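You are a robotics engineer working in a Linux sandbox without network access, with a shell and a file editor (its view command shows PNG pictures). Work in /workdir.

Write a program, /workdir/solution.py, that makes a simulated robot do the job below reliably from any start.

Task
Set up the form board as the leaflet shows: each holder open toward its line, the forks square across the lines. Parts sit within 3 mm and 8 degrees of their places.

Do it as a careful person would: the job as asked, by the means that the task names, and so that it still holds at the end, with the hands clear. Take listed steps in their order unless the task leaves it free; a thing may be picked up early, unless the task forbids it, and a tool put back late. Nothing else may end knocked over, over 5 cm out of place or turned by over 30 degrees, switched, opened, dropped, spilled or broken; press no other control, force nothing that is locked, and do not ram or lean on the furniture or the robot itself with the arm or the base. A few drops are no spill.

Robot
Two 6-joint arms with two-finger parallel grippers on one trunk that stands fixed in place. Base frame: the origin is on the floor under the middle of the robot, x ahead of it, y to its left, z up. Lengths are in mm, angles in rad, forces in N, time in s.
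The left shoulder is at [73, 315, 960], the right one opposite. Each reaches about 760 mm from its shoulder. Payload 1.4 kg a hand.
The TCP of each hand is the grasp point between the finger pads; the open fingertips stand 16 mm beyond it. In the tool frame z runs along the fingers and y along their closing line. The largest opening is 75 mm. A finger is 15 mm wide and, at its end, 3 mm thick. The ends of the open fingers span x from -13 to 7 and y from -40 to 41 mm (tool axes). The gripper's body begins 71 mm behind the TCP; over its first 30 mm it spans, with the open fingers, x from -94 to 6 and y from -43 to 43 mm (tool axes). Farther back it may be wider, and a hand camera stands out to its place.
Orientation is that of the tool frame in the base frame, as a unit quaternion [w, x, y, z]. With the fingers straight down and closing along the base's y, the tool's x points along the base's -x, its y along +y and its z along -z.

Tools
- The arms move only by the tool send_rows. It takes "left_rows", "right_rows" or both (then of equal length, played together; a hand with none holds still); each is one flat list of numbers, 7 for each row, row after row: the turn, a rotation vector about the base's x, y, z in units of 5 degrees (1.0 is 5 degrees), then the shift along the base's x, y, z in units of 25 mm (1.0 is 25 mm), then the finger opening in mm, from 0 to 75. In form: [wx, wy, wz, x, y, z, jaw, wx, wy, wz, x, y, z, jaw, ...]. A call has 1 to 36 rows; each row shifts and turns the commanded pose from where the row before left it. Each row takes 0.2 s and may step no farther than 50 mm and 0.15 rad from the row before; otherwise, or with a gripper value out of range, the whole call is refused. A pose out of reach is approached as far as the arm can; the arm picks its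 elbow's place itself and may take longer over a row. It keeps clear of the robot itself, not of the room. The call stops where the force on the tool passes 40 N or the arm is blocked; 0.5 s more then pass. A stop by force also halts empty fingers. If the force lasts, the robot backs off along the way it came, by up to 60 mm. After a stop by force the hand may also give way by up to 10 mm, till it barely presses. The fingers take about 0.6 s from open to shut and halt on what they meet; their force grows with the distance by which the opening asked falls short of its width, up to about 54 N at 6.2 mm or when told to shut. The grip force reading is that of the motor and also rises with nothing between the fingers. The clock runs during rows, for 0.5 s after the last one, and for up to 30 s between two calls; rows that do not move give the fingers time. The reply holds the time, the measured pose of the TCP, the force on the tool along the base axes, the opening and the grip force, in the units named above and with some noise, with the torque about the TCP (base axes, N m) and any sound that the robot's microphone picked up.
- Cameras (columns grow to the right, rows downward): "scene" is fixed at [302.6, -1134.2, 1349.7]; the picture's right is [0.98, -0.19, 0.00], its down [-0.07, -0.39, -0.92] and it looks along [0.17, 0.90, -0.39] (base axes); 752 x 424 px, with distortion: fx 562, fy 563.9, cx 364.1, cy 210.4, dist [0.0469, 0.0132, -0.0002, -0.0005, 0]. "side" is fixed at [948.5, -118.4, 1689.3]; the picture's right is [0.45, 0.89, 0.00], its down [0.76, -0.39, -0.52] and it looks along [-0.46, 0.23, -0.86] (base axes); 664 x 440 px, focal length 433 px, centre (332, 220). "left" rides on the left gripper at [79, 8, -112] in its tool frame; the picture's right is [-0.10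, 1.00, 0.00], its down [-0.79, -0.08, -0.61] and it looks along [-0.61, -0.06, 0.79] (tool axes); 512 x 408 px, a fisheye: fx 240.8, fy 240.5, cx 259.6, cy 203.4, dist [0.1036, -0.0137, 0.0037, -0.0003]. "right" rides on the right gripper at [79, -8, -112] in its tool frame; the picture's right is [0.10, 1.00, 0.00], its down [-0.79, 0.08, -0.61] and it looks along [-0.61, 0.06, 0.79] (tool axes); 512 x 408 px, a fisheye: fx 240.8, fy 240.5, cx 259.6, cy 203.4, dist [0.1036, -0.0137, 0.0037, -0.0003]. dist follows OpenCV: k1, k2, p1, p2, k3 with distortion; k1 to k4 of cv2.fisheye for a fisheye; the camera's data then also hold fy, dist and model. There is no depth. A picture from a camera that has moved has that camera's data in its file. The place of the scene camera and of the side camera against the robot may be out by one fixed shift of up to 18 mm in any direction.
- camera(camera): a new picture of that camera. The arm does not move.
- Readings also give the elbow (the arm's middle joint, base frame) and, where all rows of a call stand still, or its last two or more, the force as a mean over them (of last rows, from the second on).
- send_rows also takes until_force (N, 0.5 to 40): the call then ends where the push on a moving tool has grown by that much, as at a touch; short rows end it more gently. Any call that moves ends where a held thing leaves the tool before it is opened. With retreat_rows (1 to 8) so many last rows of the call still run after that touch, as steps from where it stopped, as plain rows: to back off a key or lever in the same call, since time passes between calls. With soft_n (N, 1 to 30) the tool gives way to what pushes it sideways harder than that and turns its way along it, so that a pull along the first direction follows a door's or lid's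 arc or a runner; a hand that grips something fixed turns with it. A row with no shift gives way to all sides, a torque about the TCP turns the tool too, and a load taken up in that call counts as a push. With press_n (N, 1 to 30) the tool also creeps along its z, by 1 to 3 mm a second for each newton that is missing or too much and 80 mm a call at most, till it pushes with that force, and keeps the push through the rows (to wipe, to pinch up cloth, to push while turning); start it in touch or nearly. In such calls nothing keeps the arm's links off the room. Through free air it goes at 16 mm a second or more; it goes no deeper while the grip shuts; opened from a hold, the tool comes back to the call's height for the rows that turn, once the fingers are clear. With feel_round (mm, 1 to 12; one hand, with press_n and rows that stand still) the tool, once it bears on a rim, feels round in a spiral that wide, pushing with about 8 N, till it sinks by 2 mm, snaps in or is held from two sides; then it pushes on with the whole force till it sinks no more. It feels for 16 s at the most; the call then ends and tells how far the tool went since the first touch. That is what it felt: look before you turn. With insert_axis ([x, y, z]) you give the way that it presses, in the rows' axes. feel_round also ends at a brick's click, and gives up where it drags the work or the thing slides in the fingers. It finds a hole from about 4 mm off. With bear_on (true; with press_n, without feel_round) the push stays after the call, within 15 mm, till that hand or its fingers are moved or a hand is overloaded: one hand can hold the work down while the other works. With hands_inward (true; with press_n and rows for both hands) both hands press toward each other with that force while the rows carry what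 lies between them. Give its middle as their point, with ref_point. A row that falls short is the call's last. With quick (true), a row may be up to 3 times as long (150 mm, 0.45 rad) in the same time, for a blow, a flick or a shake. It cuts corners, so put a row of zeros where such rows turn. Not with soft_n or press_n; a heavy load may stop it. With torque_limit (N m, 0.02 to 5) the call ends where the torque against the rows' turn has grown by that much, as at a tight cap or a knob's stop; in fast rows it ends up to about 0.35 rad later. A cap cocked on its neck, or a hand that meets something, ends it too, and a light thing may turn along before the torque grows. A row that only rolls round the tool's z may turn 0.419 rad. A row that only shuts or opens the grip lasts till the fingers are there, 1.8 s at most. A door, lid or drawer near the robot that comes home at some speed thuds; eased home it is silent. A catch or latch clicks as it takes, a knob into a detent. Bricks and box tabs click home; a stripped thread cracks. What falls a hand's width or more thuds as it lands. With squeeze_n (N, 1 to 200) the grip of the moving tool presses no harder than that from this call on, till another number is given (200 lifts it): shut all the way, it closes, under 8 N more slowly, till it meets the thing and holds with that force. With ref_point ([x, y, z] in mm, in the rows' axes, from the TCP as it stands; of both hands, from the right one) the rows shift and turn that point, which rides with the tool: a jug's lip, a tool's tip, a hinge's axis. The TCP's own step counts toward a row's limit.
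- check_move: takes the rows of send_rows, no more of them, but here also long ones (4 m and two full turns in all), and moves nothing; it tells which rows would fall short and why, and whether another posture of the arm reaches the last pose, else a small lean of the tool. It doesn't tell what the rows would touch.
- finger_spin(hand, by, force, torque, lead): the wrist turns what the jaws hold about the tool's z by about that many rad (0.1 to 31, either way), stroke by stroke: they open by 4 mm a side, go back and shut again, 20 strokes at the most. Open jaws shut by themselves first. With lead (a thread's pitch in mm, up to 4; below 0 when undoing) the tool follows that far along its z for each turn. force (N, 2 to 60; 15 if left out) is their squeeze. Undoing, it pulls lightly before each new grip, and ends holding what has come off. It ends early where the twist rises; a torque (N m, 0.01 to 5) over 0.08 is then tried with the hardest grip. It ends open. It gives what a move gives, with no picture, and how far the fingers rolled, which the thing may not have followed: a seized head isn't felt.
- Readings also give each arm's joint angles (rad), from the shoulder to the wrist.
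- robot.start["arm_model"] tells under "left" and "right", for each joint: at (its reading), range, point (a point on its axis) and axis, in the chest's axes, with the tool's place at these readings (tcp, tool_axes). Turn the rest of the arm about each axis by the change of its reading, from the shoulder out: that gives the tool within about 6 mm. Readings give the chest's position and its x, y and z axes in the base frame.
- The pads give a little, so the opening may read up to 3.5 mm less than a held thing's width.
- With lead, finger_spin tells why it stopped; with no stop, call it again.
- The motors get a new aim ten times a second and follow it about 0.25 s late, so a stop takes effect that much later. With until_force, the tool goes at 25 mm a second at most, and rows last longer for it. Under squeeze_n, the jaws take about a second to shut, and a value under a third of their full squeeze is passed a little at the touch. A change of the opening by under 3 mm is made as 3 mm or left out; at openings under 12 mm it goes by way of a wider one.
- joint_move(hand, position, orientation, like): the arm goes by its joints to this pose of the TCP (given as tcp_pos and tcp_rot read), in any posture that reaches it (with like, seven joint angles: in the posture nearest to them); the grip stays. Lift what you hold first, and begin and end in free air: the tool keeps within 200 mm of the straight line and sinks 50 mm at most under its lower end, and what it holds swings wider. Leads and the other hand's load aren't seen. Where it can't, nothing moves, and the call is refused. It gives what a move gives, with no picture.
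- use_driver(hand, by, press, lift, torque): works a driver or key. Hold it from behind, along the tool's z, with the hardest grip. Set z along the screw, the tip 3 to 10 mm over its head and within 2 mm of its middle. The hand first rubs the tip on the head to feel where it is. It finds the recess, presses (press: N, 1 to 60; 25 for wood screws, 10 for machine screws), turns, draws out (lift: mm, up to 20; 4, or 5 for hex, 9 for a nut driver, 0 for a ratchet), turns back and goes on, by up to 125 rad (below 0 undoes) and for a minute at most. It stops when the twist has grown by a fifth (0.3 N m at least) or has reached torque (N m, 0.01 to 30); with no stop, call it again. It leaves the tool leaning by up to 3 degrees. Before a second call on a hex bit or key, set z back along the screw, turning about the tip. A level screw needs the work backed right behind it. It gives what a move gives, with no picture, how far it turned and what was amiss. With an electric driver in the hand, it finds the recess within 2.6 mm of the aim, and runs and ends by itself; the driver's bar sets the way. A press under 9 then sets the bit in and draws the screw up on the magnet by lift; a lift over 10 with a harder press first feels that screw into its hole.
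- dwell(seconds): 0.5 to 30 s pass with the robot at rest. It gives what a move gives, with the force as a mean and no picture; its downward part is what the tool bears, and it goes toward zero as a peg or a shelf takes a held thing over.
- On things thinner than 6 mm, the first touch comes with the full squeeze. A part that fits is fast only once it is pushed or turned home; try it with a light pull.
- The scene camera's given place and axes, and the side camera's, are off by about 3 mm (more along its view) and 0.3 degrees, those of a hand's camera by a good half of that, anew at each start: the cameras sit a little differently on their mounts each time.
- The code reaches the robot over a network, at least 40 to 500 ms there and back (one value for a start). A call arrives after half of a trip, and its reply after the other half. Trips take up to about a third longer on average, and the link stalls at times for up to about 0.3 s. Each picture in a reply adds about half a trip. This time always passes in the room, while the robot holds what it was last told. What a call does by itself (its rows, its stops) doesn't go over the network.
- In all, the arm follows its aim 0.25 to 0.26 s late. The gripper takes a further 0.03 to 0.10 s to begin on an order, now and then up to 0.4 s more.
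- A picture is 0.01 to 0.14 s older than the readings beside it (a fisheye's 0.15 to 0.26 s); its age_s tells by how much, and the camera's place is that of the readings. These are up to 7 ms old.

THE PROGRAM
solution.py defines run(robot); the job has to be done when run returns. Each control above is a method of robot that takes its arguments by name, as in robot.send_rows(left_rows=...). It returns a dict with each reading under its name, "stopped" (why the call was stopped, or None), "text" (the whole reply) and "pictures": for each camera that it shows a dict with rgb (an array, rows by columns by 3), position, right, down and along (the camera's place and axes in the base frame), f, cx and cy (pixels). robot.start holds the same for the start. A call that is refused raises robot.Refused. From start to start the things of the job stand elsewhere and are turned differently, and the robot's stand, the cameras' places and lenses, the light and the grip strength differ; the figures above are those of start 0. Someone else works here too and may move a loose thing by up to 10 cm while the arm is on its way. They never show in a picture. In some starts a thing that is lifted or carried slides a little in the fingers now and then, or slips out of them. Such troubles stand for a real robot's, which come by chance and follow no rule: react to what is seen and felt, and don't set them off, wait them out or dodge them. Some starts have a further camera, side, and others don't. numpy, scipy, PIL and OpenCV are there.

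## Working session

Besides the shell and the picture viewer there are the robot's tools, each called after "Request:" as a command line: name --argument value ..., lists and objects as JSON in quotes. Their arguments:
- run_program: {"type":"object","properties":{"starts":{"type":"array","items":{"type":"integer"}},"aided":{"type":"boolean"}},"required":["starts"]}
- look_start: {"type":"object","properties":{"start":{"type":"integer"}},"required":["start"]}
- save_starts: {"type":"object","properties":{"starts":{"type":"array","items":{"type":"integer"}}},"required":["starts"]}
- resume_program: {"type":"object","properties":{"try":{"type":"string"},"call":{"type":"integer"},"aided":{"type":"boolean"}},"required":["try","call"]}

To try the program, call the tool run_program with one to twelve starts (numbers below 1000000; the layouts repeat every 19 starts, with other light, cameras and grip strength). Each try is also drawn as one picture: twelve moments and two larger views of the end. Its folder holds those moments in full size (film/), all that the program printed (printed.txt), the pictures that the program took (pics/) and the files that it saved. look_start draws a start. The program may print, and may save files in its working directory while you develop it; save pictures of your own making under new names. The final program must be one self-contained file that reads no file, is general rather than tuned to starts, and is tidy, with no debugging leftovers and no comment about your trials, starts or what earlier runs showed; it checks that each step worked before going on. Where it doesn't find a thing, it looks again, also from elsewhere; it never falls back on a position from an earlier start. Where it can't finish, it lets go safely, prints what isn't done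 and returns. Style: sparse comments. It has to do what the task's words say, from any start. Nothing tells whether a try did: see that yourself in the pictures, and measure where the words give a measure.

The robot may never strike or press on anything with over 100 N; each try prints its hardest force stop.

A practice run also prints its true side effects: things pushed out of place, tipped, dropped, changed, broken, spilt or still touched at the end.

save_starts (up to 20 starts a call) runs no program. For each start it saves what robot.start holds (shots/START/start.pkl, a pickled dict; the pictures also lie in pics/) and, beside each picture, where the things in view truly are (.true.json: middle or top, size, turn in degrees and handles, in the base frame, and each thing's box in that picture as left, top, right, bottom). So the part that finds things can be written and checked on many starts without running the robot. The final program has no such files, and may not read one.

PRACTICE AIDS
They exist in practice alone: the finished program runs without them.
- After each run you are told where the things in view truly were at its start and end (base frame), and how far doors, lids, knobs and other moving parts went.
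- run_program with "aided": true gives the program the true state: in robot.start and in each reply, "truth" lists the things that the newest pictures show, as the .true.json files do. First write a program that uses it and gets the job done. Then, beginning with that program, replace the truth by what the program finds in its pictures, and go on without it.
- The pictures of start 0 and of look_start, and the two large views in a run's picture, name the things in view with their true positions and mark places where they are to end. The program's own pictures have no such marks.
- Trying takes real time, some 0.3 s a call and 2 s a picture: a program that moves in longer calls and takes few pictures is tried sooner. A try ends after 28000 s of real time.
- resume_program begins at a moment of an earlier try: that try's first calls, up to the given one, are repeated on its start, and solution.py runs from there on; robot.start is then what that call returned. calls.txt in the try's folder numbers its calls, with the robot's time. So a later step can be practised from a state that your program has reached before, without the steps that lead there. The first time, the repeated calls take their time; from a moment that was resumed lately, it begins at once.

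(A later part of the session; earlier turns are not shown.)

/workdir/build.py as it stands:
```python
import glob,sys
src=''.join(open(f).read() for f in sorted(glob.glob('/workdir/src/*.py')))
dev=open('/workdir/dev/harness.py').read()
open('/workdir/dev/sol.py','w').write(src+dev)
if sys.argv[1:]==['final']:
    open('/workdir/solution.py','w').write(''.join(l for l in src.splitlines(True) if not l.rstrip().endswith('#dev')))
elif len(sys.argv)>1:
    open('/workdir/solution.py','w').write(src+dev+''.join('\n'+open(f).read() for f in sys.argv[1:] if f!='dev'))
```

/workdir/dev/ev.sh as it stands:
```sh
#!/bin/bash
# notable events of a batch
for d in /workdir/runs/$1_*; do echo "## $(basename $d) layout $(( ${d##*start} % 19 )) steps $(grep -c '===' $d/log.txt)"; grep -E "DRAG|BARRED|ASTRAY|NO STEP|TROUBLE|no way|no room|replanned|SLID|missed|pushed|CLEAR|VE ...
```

```bash
cd /workdir && grep -v "^\[[0-9]*\]     " runs/026_start163/log.txt | cut -c1-200 | head -44
```

```text
[51] stock 14 {'black': 1} open 1 leaflet [233.  29.] views 17
[63] === DRAG yellow [ 184.22 -121.56    2.89] [  -9.79 -109.19    0.  ] [  -0.15    0.7     0.7   174.31    0.99    0.06    0.14 -121.05    0.06    0.72   -0.7    38.49]
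[74] dragged [ -3.41 -17.73  -0.  ] [5.2 1.9 1.9]
[82] inspected yellow [ 180.3 -125.7    3. ] tilt 90 yaw -86.1 [0.88 0.61 0.5  0.25 2.  ] err [-1.   0.2 -0. ] tilt 90/90 dyaw -154.1 
[82] === DRAG yellow [ 180.34 -125.7     2.96] [ -7.85 -82.6    0.  ] [  -0.14    0.7     0.7   171.55    0.99    0.06    0.14 -125.55    0.06    0.72   -0.7    38.63]
[91] dragged [-20.78 -47.07  -0.  ] [2.1 0.2 0.2]
[96] review yellow [ 161.63 -168.07    2.96] [-0.55 -0.18  0.74  0.88] [0.78 0.59 0.33 0.03 1.  ] [35.47  0.35]
[99] inspected yellow [ 178.5 -136.5    5.5] tilt 92 yaw 166.0 [0.95 0.67 0.48 0.25 2.  ] err [-2.8 -0.7  2.6] tilt 92/90 dyaw 97.0 
[99] === DRAG yellow [ 178.49 -136.54    5.46] [ -8.17 -73.56   0.  ] [  -0.13    0.64    0.76  186.65    0.99    0.04    0.14 -129.47    0.06    0.77   -0.64   35.28]
[112] dragged [ -6.94 -71.82   0.  ] [4.3 1.1 2.6]
[123] inspected yellow [ 173.9 -202.6    4.7] tilt 91 yaw -134.3 [0.9  0.64 0.6  0.25 3.  ] err [-1.8 -0.1  1.8] tilt 91/90 dyaw 170.7 
[123] === DRAG yellow [ 173.86 -202.56    4.73] None None
[123] === yellow [ 173 -202    4] tilt 91 right cost 11.6 tool tilt 48 grasp at [ 9.  0. 16.] dir [-0.7  0.  -0.7] y [0. 1. 0.] RELAY [-36.  84.  23.] t 894 cpu 38
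[126] before pick yellow [ 175.2 -203.     2.5] tilt 89 yaw 40.9 [1.12 0.74 0.82 0.25 2.  ] err [-0.4 -0.5 -0.5] tilt 89/90 dyaw -14.1 
[129] at grasp [ 0.12 -0.14 -0.07 -1.18 -0.58 -0.17] opening 65
[130] gripped 40.7 of 35.6
[134] released yellow [ 175.  -207.2    2.7] tilt 89 yaw 26.2 [1.16 0.68 0.87 0.25 1.  ] err [-0.  -0.2 -0.3] tilt 89/90 dyaw -18.8 
[140] inspected yellow [ 175.7 -206.7    3.1] tilt 92 yaw -149.6 [1.14 0.73 0.75 0.25 2.  ] err [0.6 0.3 0.2] tilt 92/90 dyaw 165.4 
[140] === DRAG yellow [ 175.68 -206.7     3.09] [ -1.7  -23.66   0.  ] [  -0.02    0.75    0.66  166.33    1.     -0.02    0.05 -204.76    0.05    0.66   -0.75   39.5 ]
[147] dragged [-6.66 -6.75 -0.  ] [-12.9  -0.4   5. ]
[152] review yellow [ 169.68 -212.78    3.09] [ 0.3  -0.02  0.83  1.14] [0.94 0.63 0.65 0.25 1.  ] [8.14 0.03]
[155] inspected yellow [ 175.5 -206.5    2.8] tilt 90 yaw -159.8 [0.96 0.64 0.66 0.25 2.  ] err [ 0.4 -0.5 -0.2] tilt 90/90 dyaw 159.2 
[155] === DRAG yellow [ 175.49 -206.46    2.83] None None
[155] === yellow [ 175 -206    2] tilt 90 right cost 10.1 tool tilt 47 grasp at [ 9.  0. 12.] dir [-0.7  0.  -0.7] y [0. 1. 0.] RELAY [  -3. -187.   23.] t 957 cpu 42
[158] before pick yellow [ 175.7 -206.6    2.2] tilt 91 yaw -126.3 [1.1  0.72 0.78 0.25 2.  ] err [ 0.6 -0.6 -0.7] tilt 91/90 dyaw -167.3 
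[162] at grasp [ 0.23 -0.4  -0.24  1.19 -0.22  2.16] opening 59
[163] gripped 35.8 of 35.6
[164] hold gripped w 35.8 stay [0.4 0.2 0.1] alt [ 2.1 -0.1  0.9] gain 0.01 of 0.85  err [-0.9 -2.2 -0.4] tilt 91/90 dyaw -0.1
[169] hold carried w 35.8 stay [ 0.  -0.5 -0.2] alt [ 2.5 -2.1  2.9] gain 0.17 of 0.85  err [-1.8 -1.5  0.9] tilt 89/89 dyaw 33.3
[175] released yellow [ -10.4 -190.8   23. ] tilt 88 yaw 25.9 [1.4  0.71 0.84 0.25 1.  ] err [ 0.2 -0.7 -0.2] tilt 88/90 dyaw 171.9 
[181] inspected yellow [ -10.3 -190.5   22.5] tilt 90 yaw -66.7 [1.19 0.67 0.8  0.25 2.  ] err [ 0.3 -0.3 -0.5] tilt 90/90 dyaw 79.3 
[181] === yellow [ -10 -190   22] tilt 90 right cost 1.0 tool tilt 53 grasp at [ 9.  0. 16.] dir [-0.6  0.  -0.8] y [0. 1. 0.] DIRECT [ -90. -202.    0.] t 1002 cpu 46
[184] before pick yellow [ -10.2 -190.5   22.6] tilt 89 yaw 12.2 [1.28 0.71 0.91 0.25 3.  ] err [ 0.4 -0.3 -0.5] tilt 89/90 dyaw 158.2 
[187] at grasp [ 0.12  0.11  0.01  0.92  0.27 -0.39] opening 58
[188] gripped 35.3 of 35.6
[189] hold gripped w 35.3 stay [ 0.1 -0.2 -0.1] alt [ 1.1 -0.3 -0. ] gain 0.03 of 0.93  err [-0.3 -0.  -0.2] tilt 89/90 dyaw -115.0
[193] hold carried w 35.3 stay [-0.1 -0.2 -0.1] alt [-2.7 -1.9  2.7] gain 0.09 of 1.05  err [-0.6  0.4 -0.1] tilt 0/1 dyaw -0.0
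[194] over [-0.68  0.15  1.69]
[196] down [-0.13  0.34  0.8 ] [-2.6 -2.2  2.7]
[200] released yellow [ -89.6 -202.3   13. ] tilt 0 yaw 90.0 [1.42 0.66 0.81 0.25 1.  ] err [ 0.4 -0.3  0.8] tilt 0/0 dyaw -0.0 SITS
[211] inspected red [ -0.1 200.2  11.6] tilt 0 yaw -90.5 [1.16 0.65 0.75 0.25 2.  ] err [-0.1  0.2 -0.6] tilt 0/0 dyaw -0.5 SITS
[211] inspected blue [118.2  70.   12.1] tilt 0 yaw 179.8 [1.14 0.65 0.74 0.25 2.  ] err [ 0.2 -0.  -0.1] tilt 0/0 dyaw 0.8 SITS
[211] inspected yellow [ -90.  -202.    12.5] tilt 0 yaw 90.1 [1.25 0.72 0.83 0.25 2.  ] err [-0.1 -0.1  0.3] tilt 0/0 dyaw 0.1 SITS
[211] stock 15 {} open 0 leaflet [233.  29.] views 43
```

Request:
resume_program --try "024_start163" --call 192 --aided true

```text
start 163: the program ran to its end; ended at 810 s after 176 calls; force stops 0; side effects: none; picture: runs/027_start163/film.png
truly, at the start (base frame, mm): clip nest middle [454.0, 416.0, 762.0], turned -32.0 degrees; clip nest middle [370.0, 150.0, 762.0], turned -167.0 degrees; guide post middle [531.0, 419.0, 776.0], turned 56.0 degrees; guide post middle [422.0, 364.0, 776.0], turned 169.0 degrees; guide post middle [510.0, 208.0, 776.0], turned -47.0 degrees; guide post middle [382.0, 251.0, 776.0], turned 98.0 degrees; routing fork middle [585.0, 312.0, 783.0], turned -90.0 degrees; routing fork middle [585.0, 258.0, 783.0], turned -90.0 degrees; routing fork middle [635.0, 312.0, 783.0], turned -90.0 degrees; routing fork middle [635.0, 258.0, 783.0], turned -90.0 degrees; routing fork middle [685.0, 312.0, 783.0], turned -90.0 degrees; connector holder middle [381.0, -306.0, 762.0], turned 53.0 degrees; connector holder middle [510.0, -317.0, 763.0], turned -23.0 degrees; connector holder middle [761.0, -109.0, 758.0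], turned -97.0 degrees; connector holder middle [377.0, -222.0, 758.0], turned -36.0 degrees
truly, at the end (base frame, mm): clip nest middle [454.0, 416.0, 762.0], turned -32.0 degrees; clip nest middle [370.0, 150.0, 762.0], turned -167.0 degrees; guide post middle [531.0, 419.0, 776.0], turned 56.0 degrees; guide post middle [422.0, 364.0, 776.0], turned 169.0 degrees; guide post middle [510.0, 208.0, 776.0], turned -47.0 degrees; guide post middle [382.0, 251.0, 776.0], turned 98.0 degrees; routing fork middle [585.0, 312.0, 783.0], turned -90.0 degrees; routing fork middle [585.0, 258.0, 783.0], turned -90.0 degrees; routing fork middle [635.0, 312.0, 783.0], turned -90.0 degrees; routing fork middle [635.0, 258.0, 783.0], turned -90.0 degrees; routing fork middle [685.0, 312.0, 783.0], turned -90.0 degrees; connector holder middle [560.0, 150.0, 768.0], turned 90.0 degrees; connector holder middle [678.0, 20.0, 768.0], turned -1.0 degrees; connector holder middle [470.0, -252.0, 768.0], turned -90.0 degrees; connector holder middle [377.0, -222.0, 758.0], turned -36.0 degrees
VERDICT BAD [('green', [80.0, -200.0], np.float64(170.0), 45), ('white', [0.0, 22.0], np.float64(260.4), 0), ('white', [-90.0, -148.0], np.float64(362.1), 0), ('orange', [25.0, 94.0], np.float64(180.4), 0), ('orange', [-27.0, -12.0], np.float64(271.0), 0), ('orange', [-55.0, -61.0], np.float64(319.1), 0), ('orange', [29.0, -108.0], np.float64(374.5), 0), ('black', [0.0, 140.0], np.float64(169.8), 0), ('black', [66.0, 70.0], np.float64(238.2), 90), ('black', [0.0, -75.0], np.float64(383.8), 0), ('black', [35.0, -155.0], np.float64(463.1), 45), ('black', [-90.0, -105.0], np.float64(428.7), 0)] [463.11  90.  ]
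calls 176 clock 808.6 cpu 49
```

```bash
cd /workdir && grep -v "^\[[0-9]*\]     " runs/027_start163/log.txt | cut -c1-170 | head -24; python3 build.py dev
```

```text
[57] stock 14 {'black': 1} open 1 leaflet [233.  29.] views 17
[60] review black [ 25.11 308.28   9.11] [0.19 0.23 1.   0.9 ] [0.62 0.31 0.29 0.25 1.  ] [0.29 0.01]
[63] === DRAG yellow [207.25 -97.84   0.32] [ -37.2 -103.4    0. ] [ -0.18   0.64   0.75 203.17   0.98   0.07   0.18 -94.54   0.06   0.77  -0.64  26.88]
[80] dragged [ -36.89 -104.58    0.  ] [6.3 2.1 1.4]
[88] inspected yellow [ 166.9 -200.5    4.8] tilt 38 yaw 84.0 [1.01 0.56 0.75 0.25 2.  ] err [-4.7 -0.2  3.5] tilt 38/42 dyaw 1.0 
[88] === yellow [ 166 -200    4] tilt 38 right cost 9.0 tool tilt 44 grasp at [ 0.  9. 12.] dir [-0.  -1.  -0.1] y [ 1. -0.  0.] RELAY [ -26. -149.   12.] t 640 cpu 35
[91] before pick yellow [ 170.1 -200.9    1.3] tilt 39 yaw 82.8 [0.83 0.65 0.8  0.25 2.  ] err [-1.6 -0.5  0. ] tilt 39/42 dyaw -0.2 
[95] at grasp [ 0.07  0.46  0.05  3.78 -0.95 -0.36] opening 68
[96] gripped 45.3 of 45.6
[97] hold gripped w 45.3 stay [0.9 1.1 0.8] alt [3.4 0.9 1.9] gain 0.09 of 0.57  err [-2.  -0.1 -0.1] tilt 39/42 dyaw -0.3
[102] hold carried w 45.3 stay [0.1 0.4 0.3] alt [ 0.9 -0.6  2. ] gain 0.03 of 0.87  err [-0.8  2.1 -0. ] tilt 44/47 dyaw -0.6
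[108] released yellow [ -21.7 -160.9   21. ] tilt 37 yaw 16.6 [0.84 0.49 0.52 0.25 1.  ] err [ 1.7 -2.5 -0.3] tilt 37/42 dyaw 3.6 
[114] inspected yellow [ -23.2 -158.6   20.9] tilt 44 yaw 13.7 [1.06 0.53 0.73 0.13 2.  ] err [ 0.1  0.2 -0.1] tilt 44/42 dyaw 0.7 
[114] === yellow [ -23 -158   20] tilt 44 right cost 2.5 tool tilt 14 grasp at [ 0. -9. 12.] dir [-0.  -0.5 -0.9] y [ 1. -0.  0.] DIRECT [ -90. -202.    0.] t 688 cpu 39
[117] before pick yellow [ -23.2 -158.9   20.8] tilt 43 yaw 13.3 [1.11 0.58 0.81 0.25 3.  ] err [ 0.2 -0.1 -0.3] tilt 43/42 dyaw 0.3 
[121] at grasp [ 0.55  0.12 -0.03 -0.01 -2.96  3.48] opening 68
[122] gripped 45.3 of 45.6
[123] hold gripped w 45.3 stay [ 0.  -0.1  0.1] alt [ 0.5 -1.6  2.7] gain 0.07 of 1.08  err [-0.5  0.1  0.3] tilt 43/43 dyaw -0.1
[124] no way to the place [inf]
[124] replanned [ -95.4  -190.65   14.  ] 6.8641788005776325
[127] hold carried w 45.3 stay [ 0. -0. -0.] alt [ 0.2 -0.1  0.1] gain 0.02 of 1.11  err [-0.5 -0.   0.2] tilt 1/1 dyaw 0.6
[133] released yellow [ -93.2 -192.    25.8] tilt 0 yaw 127.4 [1.33 0.71 0.83 0.25 1.  ] err [-0.2 -0.  -0.4] tilt 0/0 dyaw -0.6 
[139] inspected yellow [ -93.3 -192.    25.8] tilt 0 yaw 127.1 [1.22 0.64 0.84 0.25 2.  ] err [-0.3  0.  -0.4] tilt 0/0 dyaw -0.9 
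[139] === yellow [ -93 -191   25] tilt 0 right cost 0.2 tool tilt 0 grasp at [-9.  0. 16.] dir [ 0.  0. -1.] y [-0. -1.  0.] DIRECT [ -90. -202.    0.] t 733 cpu 43
```

Request:
run_program --starts '[182,171,172,174,176,178]' --aided true

```text
start 182: the program ran to its end; ended at 1338 s after 753 calls; force stops 0; side effects: none; picture: runs/028_start182/film.png
truly, at the start (base frame, mm): clip nest middle [454.0, 416.0, 762.0], turned -32.0 degrees; clip nest middle [370.0, 150.0, 762.0], turned -167.0 degrees; guide post middle [531.0, 419.0, 776.0], turned 56.0 degrees; guide post middle [423.0, 364.0, 776.0], turned 169.0 degrees; guide post middle [510.0, 208.0, 776.0], turned -47.0 degrees; guide post middle [382.0, 251.0, 776.0], turned 98.0 degrees; routing fork middle [585.0, 312.0, 783.0], turned -90.0 degrees; routing fork middle [585.0, 258.0, 783.0], turned -90.0 degrees; routing fork middle [635.0, 312.0, 783.0], turned -90.0 degrees; routing fork middle [635.0, 258.0, 783.0], turned -90.0 degrees; routing fork middle [685.0, 312.0, 783.0], turned -90.0 degrees; connector holder middle [380.0, -306.0, 762.0], turned 53.0 degrees; connector holder middle [510.0, -317.0, 763.0], turned -23.0 degrees; connector holder middle [761.0, -110.0, 758.0], turned -97.0 degrees; connector holder middle [377.0, -222.0, 758.0], turned -36.0 degrees
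truly, at the end (base frame, mm): clip nest middle [470.0, -198.0, 768.0], turned -46.0 degrees; clip nest middle [560.0, -28.0, 768.0], turned 112.0 degrees; guide post middle [585.0, 44.0, 782.0], turned 149.0 degrees; guide post middle [533.0, -62.0, 782.0], turned 125.0 degrees; guide post middle [505.0, -111.0, 782.0], turned -90.0 degrees; guide post middle [589.0, -158.0, 782.0], turned 107.0 degrees; routing fork middle [626.0, 20.0, 783.0], turned 0.0 degrees; routing fork middle [560.0, 90.0, 783.0], turned -90.0 degrees; routing fork middle [560.0, -125.0, 783.0], turned -90.0 degrees; routing fork middle [595.0, -205.0, 783.0], turned -45.0 degrees; routing fork middle [470.0, -155.0, 783.0], turned -89.0 degrees; connector holder middle [560.0, 150.0, 768.0], turned 89.0 degrees; connector holder middle [678.0, 20.0, 768.0], turned 0.0 degrees; connector holder middle [470.0, -252.0, 768.0], turned -91.0 degrees; connector holder middle [640.0, -250.0, 768.0], turned -45.0 degrees
VERDICT ok [0.4 1. ]
calls 753 clock 1338.0 cpu 175

start 171: the program ran to its end; ended at 1008 s after 546 calls; force stops 0; side effects: none; picture: runs/028_start171/film.png
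truly, at the start (base frame, mm): clip nest middle [317.0, 233.0, 762.0], turned 98.0 degrees; clip nest middle [558.0, 355.0, 762.0], turned 20.0 degrees; guide post middle [361.0, 567.0, 776.0], turned 36.0 degrees; guide post middle [328.0, 132.0, 776.0], turned -19.0 degrees; guide post middle [677.0, 540.0, 776.0], turned 107.0 degrees; guide post middle [332.0, 428.0, 776.0], turned 52.0 degrees; routing fork middle [535.0, 462.0, 783.0], turned -90.0 degrees; routing fork middle [535.0, 408.0, 783.0], turned -90.0 degrees; routing fork middle [585.0, 462.0, 783.0], turned -90.0 degrees; routing fork middle [585.0, 408.0, 783.0], turned -90.0 degrees; routing fork middle [635.0, 462.0, 783.0], turned -90.0 degrees; connector holder middle [489.0, -338.0, 762.0], turned -26.0 degrees; connector holder middle [584.0, -333.0, 762.0], turned 29.0 degrees; connector holder middle [662.0, -291.0, 762.0], turned 150.0 degrees; connector holder middle [316.0, -229.0, 758.0], turned -95.0 degrees
truly, at the end (base frame, mm): clip nest middle [510.0, 122.0, 768.0], turned -118.0 degrees; clip nest middle [420.0, -48.0, 768.0], turned -98.0 degrees; guide post middle [535.0, 194.0, 782.0], turned 12.0 degrees; guide post middle [539.0, -8.0, 782.0], turned -58.0 degrees; guide post middle [455.0, 39.0, 782.0], turned 108.0 degrees; guide post middle [483.0, 88.0, 782.0], turned -53.0 degrees; routing fork middle [545.0, -55.0, 783.0], turned -46.0 degrees; routing fork middle [576.0, 170.0, 783.0], turned 180.0 degrees; routing fork middle [510.0, 25.0, 783.0], turned -90.0 degrees; routing fork middle [510.0, 240.0, 783.0], turned -90.0 degrees; routing fork middle [420.0, -5.0, 783.0], turned -90.0 degrees; connector holder middle [510.0, 300.0, 768.0], turned 90.0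 degrees; connector holder middle [628.0, 170.0, 768.0], turned 0.0 degrees; connector holder middle [420.0, -102.0, 768.0], turned -90.0 degrees; connector holder middle [590.0, -100.0, 768.0], turned -45.0 degrees
VERDICT ok [0.4 1. ]
calls 546 clock 1007.6 cpu 142

start 172: the program ran to its end; ended at 1016 s after 539 calls; force stops 0; side effects: none; picture: runs/028_start172/film.png
truly, at the start (base frame, mm): clip nest middle [386.0, 362.0, 762.0], turned -42.0 degrees; clip nest middle [467.0, 330.0, 762.0], turned -110.0 degrees; guide post middle [233.0, 186.0, 776.0], turned 87.0 degrees; guide post middle [707.0, 108.0, 776.0], turned -157.0 degrees; guide post middle [617.0, 113.0, 776.0], turned -49.0 degrees; guide post middle [614.0, 166.0, 776.0], turned 83.0 degrees; routing fork middle [435.0, 262.0, 783.0], turned -90.0 degrees; routing fork middle [435.0, 208.0, 783.0], turned -90.0 degrees; routing fork middle [485.0, 262.0, 783.0], turned -90.0 degrees; routing fork middle [485.0, 208.0, 783.0], turned -90.0 degrees; routing fork middle [535.0, 262.0, 783.0], turned -90.0 degrees; connector holder middle [257.0, -538.0, 762.0], turned -3.0 degrees; connector holder middle [244.0, -375.0, 762.0], turned 107.0 degrees; connector holder middle [583.0, -301.0, 763.0], turned 126.0 degrees; connector holder middle [340.0, -489.0, 758.0], turned 107.0 degrees
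truly, at the end (base frame, mm): clip nest middle [410.0, -78.0, 768.0], turned -54.0 degrees; clip nest middle [320.0, -248.0, 768.0], turned -125.0 degrees; guide post middle [439.0, -208.0, 782.0], turned 50.0 degrees; guide post middle [355.0, -161.0, 782.0], turned -163.0 degrees; guide post middle [435.0, -6.0, 782.0], turned 152.0 degrees; guide post middle [383.0, -112.0, 782.0], turned 49.0 degrees; routing fork middle [410.0, -175.0, 783.0], turned -90.0 degrees; routing fork middle [445.0, -255.0, 783.0], turned -45.0 degrees; routing fork middle [320.0, -205.0, 783.0], turned -90.0 degrees; routing fork middle [476.0, -30.0, 783.0], turned -180.0 degrees; routing fork middle [410.0, 40.0, 783.0], turned -90.0 degrees; connector holder middle [410.0, 101.0, 768.0], turned 90.0 degrees; connector holder middle [528.0, -30.0, 768.0], turned 0.0 degrees; connector holder middle [320.0, -302.0, 768.0], turned -90.0 degrees; connector holder middle [490.0, -300.0, 768.0], turned -45.0 degrees
VERDICT ok [1.02 0.  ]
calls 539 clock 1015.4 cpu 139

start 174: the program ran to its end; ended at 921 s after 518 calls; force stops 0; side effects: none; picture: runs/028_start174/film.png
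truly, at the start (base frame, mm): clip nest middle [714.0, 158.0, 762.0], turned 51.0 degrees; clip nest middle [744.0, 338.0, 762.0], turned -105.0 degrees; guide post middle [279.0, 144.0, 776.0], turned 62.0 degrees; guide post middle [351.0, 450.0, 777.0], turned 137.0 degrees; guide post middle [670.0, 231.0, 776.0], turned -15.0 degrees; guide post middle [444.0, 223.0, 760.0], turned -23.0 degrees; routing fork middle [485.0, 312.0, 783.0], turned -90.0 degrees; routing fork middle [485.0, 258.0, 783.0], turned -90.0 degrees; routing fork middle [535.0, 312.0, 783.0], turned -90.0 degrees; routing fork middle [535.0, 258.0, 783.0], turned -90.0 degrees; routing fork middle [585.0, 312.0, 783.0], turned -90.0 degrees; connector holder middle [477.0, -308.0, 758.0], turned -1.0 degrees; connector holder middle [301.0, -313.0, 758.0], turned -172.0 degrees; connector holder middle [288.0, -448.0, 762.0], turned 60.0 degrees; connector holder middle [377.0, -491.0, 762.0], turned -26.0 degrees
truly, at the end (base frame, mm): clip nest middle [460.0, -28.0, 768.0], turned 97.0 degrees; clip nest middle [370.0, -198.0, 768.0], turned -134.0 degrees; guide post middle [489.0, -158.0, 782.0], turned 35.0 degrees; guide post middle [485.0, 44.0, 782.0], turned 108.0 degrees; guide post middle [433.0, -62.0, 782.0], turned -9.0 degrees; guide post middle [405.0, -111.0, 782.0], turned -101.0 degrees; routing fork middle [526.0, 20.0, 783.0], turned -1.0 degrees; routing fork middle [460.0, 90.0, 783.0], turned -90.0 degrees; routing fork middle [460.0, -125.0, 783.0], turned -89.0 degrees; routing fork middle [495.0, -205.0, 783.0], turned -45.0 degrees; routing fork middle [370.0, -155.0, 783.0], turned -90.0 degrees; connector holder middle [460.0, 150.0, 768.0],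 turned 90.0 degrees; connector holder middle [578.0, 20.0, 768.0], turned 0.0 degrees; connector holder middle [370.0, -252.0, 768.0], turned -90.0 degrees; connector holder middle [540.0, -250.0, 768.0], turned -45.0 degrees
VERDICT ok [0.4 1. ]
calls 518 clock 921.3 cpu 137

start 176: the program ran to its end; ended at 1027 s after 529 calls; force stops 0; side effects: none; picture: runs/028_start176/film.png
truly, at the start (base frame, mm): clip nest middle [446.0, 217.0, 762.0], turned 139.0 degrees; clip nest middle [277.0, 188.0, 762.0], turned 82.0 degrees; guide post middle [449.0, 404.0, 776.0], turned -116.0 degrees; guide post middle [278.0, 130.0, 776.0], turned 178.0 degrees; guide post middle [622.0, 153.0, 776.0], turned -33.0 degrees; guide post middle [523.0, 202.0, 776.0], turned 109.0 degrees; routing fork middle [485.0, 312.0, 783.0], turned -90.0 degrees; routing fork middle [485.0, 258.0, 783.0], turned -90.0 degrees; routing fork middle [535.0, 312.0, 783.0], turned -90.0 degrees; routing fork middle [535.0, 258.0, 783.0], turned -90.0 degrees; routing fork middle [585.0, 312.0, 783.0], turned -90.0 degrees; connector holder middle [577.0, -317.0, 767.0], turned -113.0 degrees; connector holder middle [281.0, -291.0, 762.0], turned -67.0 degrees; connector holder middle [500.0, -484.0, 762.0], turned 106.0 degrees; connector holder middle [399.0, -499.0, 762.0], turned 161.0 degrees
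truly, at the end (base frame, mm): clip nest middle [370.0, -198.0, 768.0], turned 65.0 degrees; clip nest middle [460.0, -28.0, 768.0], turned -96.0 degrees; guide post middle [485.0, 44.0, 782.0], turned -124.0 degrees; guide post middle [489.0, -158.0, 782.0], turned -44.0 degrees; guide post middle [433.0, -62.0, 782.0], turned -44.0 degrees; guide post middle [405.0, -111.0, 782.0], turned 30.0 degrees; routing fork middle [526.0, 20.0, 783.0], turned 0.0 degrees; routing fork middle [495.0, -205.0, 783.0], turned -46.0 degrees; routing fork middle [460.0, 90.0, 783.0], turned -90.0 degrees; routing fork middle [460.0, -125.0, 783.0], turned -90.0 degrees; routing fork middle [370.0, -155.0, 783.0], turned -90.0 degrees; connector holder middle [460.0, 150.0, 768.0], turned 90.0 degrees; connector holder middle [578.0, 20.0, 768.0], turned 0.0 degrees; connector holder middle [370.0, -252.0, 768.0], turned -91.0 degrees; connector holder middle [540.0, -250.0, 768.0], turned -45.0 degrees
VERDICT ok [0.4 1. ]
calls 529 clock 1026.6 cpu 126

start 178: the program ran to its end; ended at 1194 s after 590 calls; force stops 0; side effects: none; picture: runs/028_start178/film.png
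truly, at the start (base frame, mm): clip nest middle [278.0, 274.0, 762.0], turned 99.0 degrees; clip nest middle [412.0, 159.0, 762.0], turned -125.0 degrees; guide post middle [549.0, 362.0, 777.0], turned -169.0 degrees; guide post middle [532.0, 304.0, 776.0], turned 106.0 degrees; guide post middle [296.0, 124.0, 776.0], turned -132.0 degrees; guide post middle [628.0, 119.0, 776.0], turned 146.0 degrees; routing fork middle [485.0, 262.0, 783.0], turned -90.0 degrees; routing fork middle [485.0, 208.0, 783.0], turned -90.0 degrees; routing fork middle [535.0, 262.0, 783.0], turned -90.0 degrees; routing fork middle [535.0, 208.0, 783.0], turned -90.0 degrees; routing fork middle [585.0, 262.0, 783.0], turned -90.0 degrees; connector holder middle [260.0, -359.0, 758.0], turned 127.0 degrees; connector holder middle [545.0, -527.0, 762.0], turned -60.0 degrees; connector holder middle [276.0, -234.0, 758.0], turned -30.0 degrees; connector holder middle [653.0, -316.0, 758.0], turned 105.0 degrees
truly, at the end (base frame, mm): clip nest middle [370.0, -248.0, 768.0], turned -169.0 degrees; clip nest middle [460.0, -78.0, 768.0], turned 107.0 degrees; guide post middle [485.0, -6.0, 782.0], turned -64.0 degrees; guide post middle [433.0, -112.0, 782.0], turned -160.0 degrees; guide post middle [489.0, -208.0, 782.0], turned 179.0 degrees; guide post middle [405.0, -161.0, 782.0], turned 103.0 degrees; routing fork middle [370.0, -205.0, 783.0], turned -90.0 degrees; routing fork middle [495.0, -255.0, 783.0], turned 135.0 degrees; routing fork middle [460.0, -175.0, 783.0], turned -90.0 degrees; routing fork middle [526.0, -30.0, 783.0], turned -180.0 degrees; routing fork middle [460.0, 40.0, 783.0], turned -89.0 degrees; connector holder middle [460.0, 100.0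, 768.0], turned 90.0 degrees; connector holder middle [578.0, -30.0, 768.0], turned 0.0 degrees; connector holder middle [370.0, -302.0, 768.0], turned -90.0 degrees; connector holder middle [540.0, -300.0, 768.0], turned -45.0 degrees
VERDICT ok [0.4 1. ]
calls 590 clock 1193.6 cpu 160
```

```bash
cd /workdir && dev/ev.sh 028 16 170
```

```text
## 028_start171 layout 0 steps 19
[55] stock 14 {'black': 1} open 15 leaflet [218. -79.] views 18
VERDICT ok [0.4 1. ]
## 028_start172 layout 1 steps 19
[67] hold carried w 34.7 SLID [ 9.8 6.9 18.9] alt [ 9.8 6.9 18.9] gain 0.57 of 0.34 err [0.5 5.7 6.6] tilt 9/40 dyaw 0.1
[74] hold missed w 34.7 SLID [29.6 8.3 3.9] alt [29.6 8.3 3.9] gain 0.27 of 0.62 err [ 0.9 -1.4 0.2] tilt 26/27 dyaw -2.5
[76] replanned [ -11.2 -205.48 22.8 ] 4.920956530081114
[460] hold missed w 12.7 stay [-0.1 -0.1 0.3] alt [ 0.1 -0.1 0.3] gain 0.01 of 0.34 err [-1. -0.3 -0.4] tilt 3/2 dyaw -0.4
VERDICT ok [1.02 0. ]
## 028_start174 layout 3 steps 19
[340] no way to the place [inf]
[340] replanned [-75. 35. 0.] 8.795668783030088
VERDICT ok [0.4 1. ]
## 028_start176 layout 5 steps 18
[127] hold carried w 34.8 SLID [11.5 6.8 11.2] alt [11.5 6.8 11.2] gain 0.73 of 0.81 err [ 1.5 -0.2 -1. ] tilt 12/12 dyaw 0.1
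[158] pushed [-0.05 0.33 2.63] [ 0.4 -1. 2.7]
[223] hold missed w 22.7 stay [-0.4 0. 0.1] alt [ 1.6 0.1 -0.4] gain 0.02 of 0.26 err [-0.9 -0.5 -0.4] tilt 3/3 dyaw 0.0
VERDICT ok [0.4 1. ]
## 028_start178 layout 7 steps 22
[343] hold missed w 11.5 SLID [0.6 1.4 4.2] alt [0.6 1.4 4.2] gain 0.10 of 0.52 err [-0.1 0.3 -2.2] tilt 3/4 dyaw 0.0
VERDICT ok [0.4 1. ]
## 028_start182 layout 11 steps 30
[52] stock 14 {'black': 1} open 15 leaflet [234. 30.] views 17
[173] === DRAG yellow [204.19 -60.37 -1.41] [-26.13 -88.09 0. ] [ 0.34 -0.59 0.74 196.65 -0.94 -0.26 0.22 -47.27 0.06 -0.77 -0.64 28.63]
[191] === DRAG yellow [204.41 -61.38 -2.03] [-26.21 -88.02 0. ] [ 0.42 -0.53 0.74 198.76 -0.89 -0.39 0.22 -48.1 0.18 -0.75 -0.64 27.61]
[213] === DRAG yellow [ 182.77 -147.8 -1.99] [ -6.08 -109.42 0. ] [ -0.12 0.7 0.71 175.7 0.99 0.05 0.13 -137.36 0.06 0.72 -0.7 28.67]
[235] === DRAG yellow [ 180.87 -236.3 -2.09] [-30.57 -73.88 0. ] [ 0.1 -0.69 0.72 177.92 -0.99 -0.11 0.03 -222.05 0.06 -0.72 -0.7 28.58]
[253] === DRAG yellow [ 169.51 -263.14 2.96] [-47.98 -1.1 0. ] [ 0.04 -0.75 0.66 163.53 -1. -0.07 -0.01 -263.78 0.05 -0.66 -0.75 39.28]
[270] === DRAG yellow [ 132.84 -265.39 0.75] [-14.98 0.75 0. ] [ 0.08 0.8 0.6 152.5 1. -0.1 -0.01 -270.61 0.05 0.6 -0.8 32.05]
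[286] === DRAG yellow [ 122.71 -263.87 1.21] [-2.99 -0.27 0. ] [ -0.04 0.8 0.6 143.61 1. 0.06 -0.01 -266.74 -0.04 0.6 -0.8 30.27]
[301] === DRAG yellow [ 122.78 -264.02 0.93] [-3. -0.06 -0. ] [ -0.04 0.8 0.6 143.66 1. 0.06 -0.01 -266.64 -0.04 0.6 -0.8 30.02]
[352] hold carried w 35.4 SLID [ 7.6 -0.8 1. ] alt [ 7.6 -0.8 1. ] gain 0.20 of 0.73 err [ 0.5 -1.1 -0.7] tilt 8/6 dyaw 0.9
[479] hold missed w 11.5 stay [ 0.3 -0.4 -0.2] alt [ 0.8 -0.2 -0.8] gain 0.02 of 0.49 err [ 0.1 -0.1 -1.5] tilt 2/3 dyaw 0.0
VERDICT ok [0.4 1. ]
```

```bash
cd /workdir && awk '/DRAG/{f=1} f' runs/028_start182/log.txt | cut -c1-215 | head -44
```

```text
[173] === DRAG yellow [204.19 -60.37  -1.41] [-26.13 -88.09   0.  ] [  0.34  -0.59   0.74 196.65  -0.94  -0.26   0.22 -47.27   0.06  -0.77  -0.64  28.63]
[183] dragged [-10.58  -5.04  -0.  ] [12.3  4.9 -0.6]
[191] review yellow [194.67 -64.91  -1.41] [0.29 0.13 1.   0.96] [1.07 0.61 0.51 0.15 1.  ] [9.58 0.02]
[191] inspected yellow [204.4 -61.4  -2. ] tilt 89 yaw 82.9 [1.03 0.64 0.56 0.1  2.  ] err [-0.8 -0.9 -0.1] tilt 89/90 dyaw -0.1 
[191] === DRAG yellow [204.41 -61.38  -2.03] [-26.21 -88.02   0.  ] [  0.42  -0.53   0.74 198.76  -0.89  -0.39   0.22 -48.1    0.18  -0.75  -0.64  27.61]
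[205] dragged [-24.73 -88.2    0.  ] [9.5 3.4 1.2]
[210] review yellow [ 182.15 -140.76   -2.03] [0.27 0.16 0.97 1.03] [0.9  0.53 0.47 0.   1.  ] [6.57 0.05]
[213] inspected yellow [ 182.8 -147.8   -2. ] tilt 88 yaw 80.1 [0.89 0.59 0.49 0.01 2.  ] err [-0.4 -0.1 -0.1] tilt 88/90 dyaw -0.9 
[213] === DRAG yellow [ 182.77 -147.8    -1.99] [  -6.08 -109.42    0.  ] [  -0.12    0.7     0.71  175.7     0.99    0.05    0.13 -137.36    0.06    0.72   -0.7    28.67]
[227] dragged [  -4.86 -109.79   -0.  ] [6.4 1.1 2.2]
[232] review yellow [ 178.39 -246.61   -1.99] [0.21 0.03 0.99 0.89] [0.78 0.48 0.42 0.03 1.  ] [11.29  3.11]
[235] inspected yellow [ 180.9 -236.3   -2.1] tilt 89 yaw 70.4 [0.88 0.55 0.55 0.05 2.  ] err [-0.1  0.1 -0.2] tilt 89/90 dyaw -1.6 
[235] === DRAG yellow [ 180.87 -236.3    -2.09] [-30.57 -73.88   0.  ] [   0.1    -0.69    0.72  177.92   -0.99   -0.11    0.03 -222.05    0.06   -0.72   -0.7    28.58]
[245] dragged [-35.3  -57.74  -0.  ] [ 1.5 -0.2  2.3]
[250] review yellow [ 149.1  -288.27   -2.09] [-0.36 -0.22  0.96  0.88] [0.6  0.29 0.13 0.05 1.  ] [19.81  2.14]
[253] inspected yellow [ 169.5 -263.1    3. ] tilt 90 yaw -178.9 [1.01 0.58 0.65 0.25 2.  ] err [ 0.1  0.2 -0.1] tilt 90/90 dyaw 36.1 
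[253] === DRAG yellow [ 169.51 -263.14    2.96] [-47.98  -1.1    0.  ] [   0.04   -0.75    0.66  163.53   -1.     -0.07   -0.01 -263.78    0.05   -0.66   -0.75   39.28]
[262] dragged [-51.51   1.11  -0.  ] [ 0.5 -0.4  1.4]
[267] review yellow [ 123.15 -262.15    2.96] [ 0.22 -0.06  0.98  1.01] [1.26 0.72 0.82 0.25 1.  ] [10.12  1.56]
[270] inspected yellow [ 132.8 -265.4    0.8] tilt 42 yaw 156.8 [1.26 0.72 0.83 0.25 2.  ] err [ 1.   0.2 -0.3] tilt 42/42 dyaw -1.2 
[270] === DRAG yellow [ 132.84 -265.39    0.75] [-14.98   0.75   0.  ] [   0.08    0.8     0.6   152.5     1.     -0.1    -0.01 -270.61    0.05    0.6    -0.8    32.05]
[278] dragged [-9.62  0.65  0.  ] [ 6.7 -0.7  3. ]
[286] inspected yellow [ 122.7 -263.9    1.2] tilt 43 yaw 157.4 [1.28 0.77 0.8  0.25 2.  ] err [-0.2 -0.3  0.1] tilt 43/43 dyaw 0.4 
[286] === DRAG yellow [ 122.71 -263.87    1.21] [-2.99 -0.27  0.  ] [  -0.04    0.8     0.6   143.61    1.      0.06   -0.01 -266.74   -0.04    0.6    -0.8    30.27]
[293] dragged [ 1.82 -1.1   0.  ] [10.7 -0.8  1.9]
[301] inspected yellow [ 122.8 -264.     0.9] tilt 42 yaw 157.9 [1.31 0.79 0.84 0.25 2.  ] err [-0.1 -0.4 -0.2] tilt 42/43 dyaw -0.1 
[301] === DRAG yellow [ 122.78 -264.02    0.93] [-3.   -0.06 -0.  ] [  -0.04    0.8     0.6   143.66    1.      0.06   -0.01 -266.64   -0.04    0.6    -0.8    30.02]
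[309] dragged [ 1.27 -0.87  0.  ] [ 4.7 -0.7  4. ]
[320] inspected yellow [ 122.7 -263.6    1.5] tilt 42 yaw 159.2 [0.99 0.77 0.85 0.25 3.  ] err [-0.3  0.   0.4] tilt 42/42 dyaw 0.2 
[320] === yellow [ 122 -263    1] tilt 42 right cost 8.6 tool tilt 44 grasp at [ 0.  0. 12.] dir [ 0.  0. -1.] y [ 1. -0.  0.] DIRECT [ -90. -202.    0.] t 557 cpu 79
[323] before pick yellow [ 123.  -263.9    0.9] tilt 42 yaw 159.4 [1.16 0.76 0.78 0.25 3.  ] err [-0.1 -0.3 -0.2] tilt 42/42 dyaw 0.4 
[327] at grasp [ 0.13 -0.6  -0.28 -1.83 -1.34 -0.18] opening 75
[328] gripped 46.0 of 45.6
[332] released yellow [ 128.7 -264.6    0.6] tilt 42 yaw 166.0 [1.12 0.65 0.85 0.25 1.  ] err [ 0.4  1.1 -0.5] tilt 42/42 dyaw 0.0 
[338] inspected yellow [ 128.8 -265.4    0.5] tilt 42 yaw 165.5 [1.29 0.77 0.78 0.25 2.  ] err [ 0.5  0.3 -0.6] tilt 42/42 dyaw -0.5 
[338] === yellow [ 128 -265    0] tilt 42 right cost 7.6 tool tilt 43 grasp at [-9.  0. 16.] dir [-0.5  0.  -0.9] y [-0. -1.  0.] DIRECT [ -90. -202.    0.] t 586 cpu 84
[341] before pick yellow [ 128.5 -265.2    0.7] tilt 42 yaw 165.6 [1.26 0.77 0.76 0.25 2.  ] err [ 0.3  0.5 -0.4] tilt 42/42 dyaw -0.4 
[345] at grasp [-0.   -0.94 -0.4  -5.03  0.04 -0.52] opening 75
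[346] gripped 35.4 of 35.6
[347] hold gripped w 35.4 stay [ 0.8  0.1 -0.1] alt [ 8.1 -1.   1.6] gain 0.19 of 0.71  err [ 0.6  0.4 -0.6] tilt 25/23 dyaw -2.1
[352] hold carried w 35.4 SLID [ 7.6 -0.8  1. ] alt [ 7.6 -0.8  1. ] gain 0.20 of 0.73  err [ 0.5 -1.1 -0.7] tilt 8/6 dyaw 0.9
[355] over [-0.93  0.58  1.71]
[357] down [ 0.14 -0.47 -0.71] [-6.  -2.4  3.3]
[361] released yellow [ -90.1 -202.    11.8] tilt 0 yaw 89.5 [0.98 0.6  0.67 0.25 1.  ] err [-0.1 -0.  -0.4] tilt 0/0 dyaw 0.5 SITS
```

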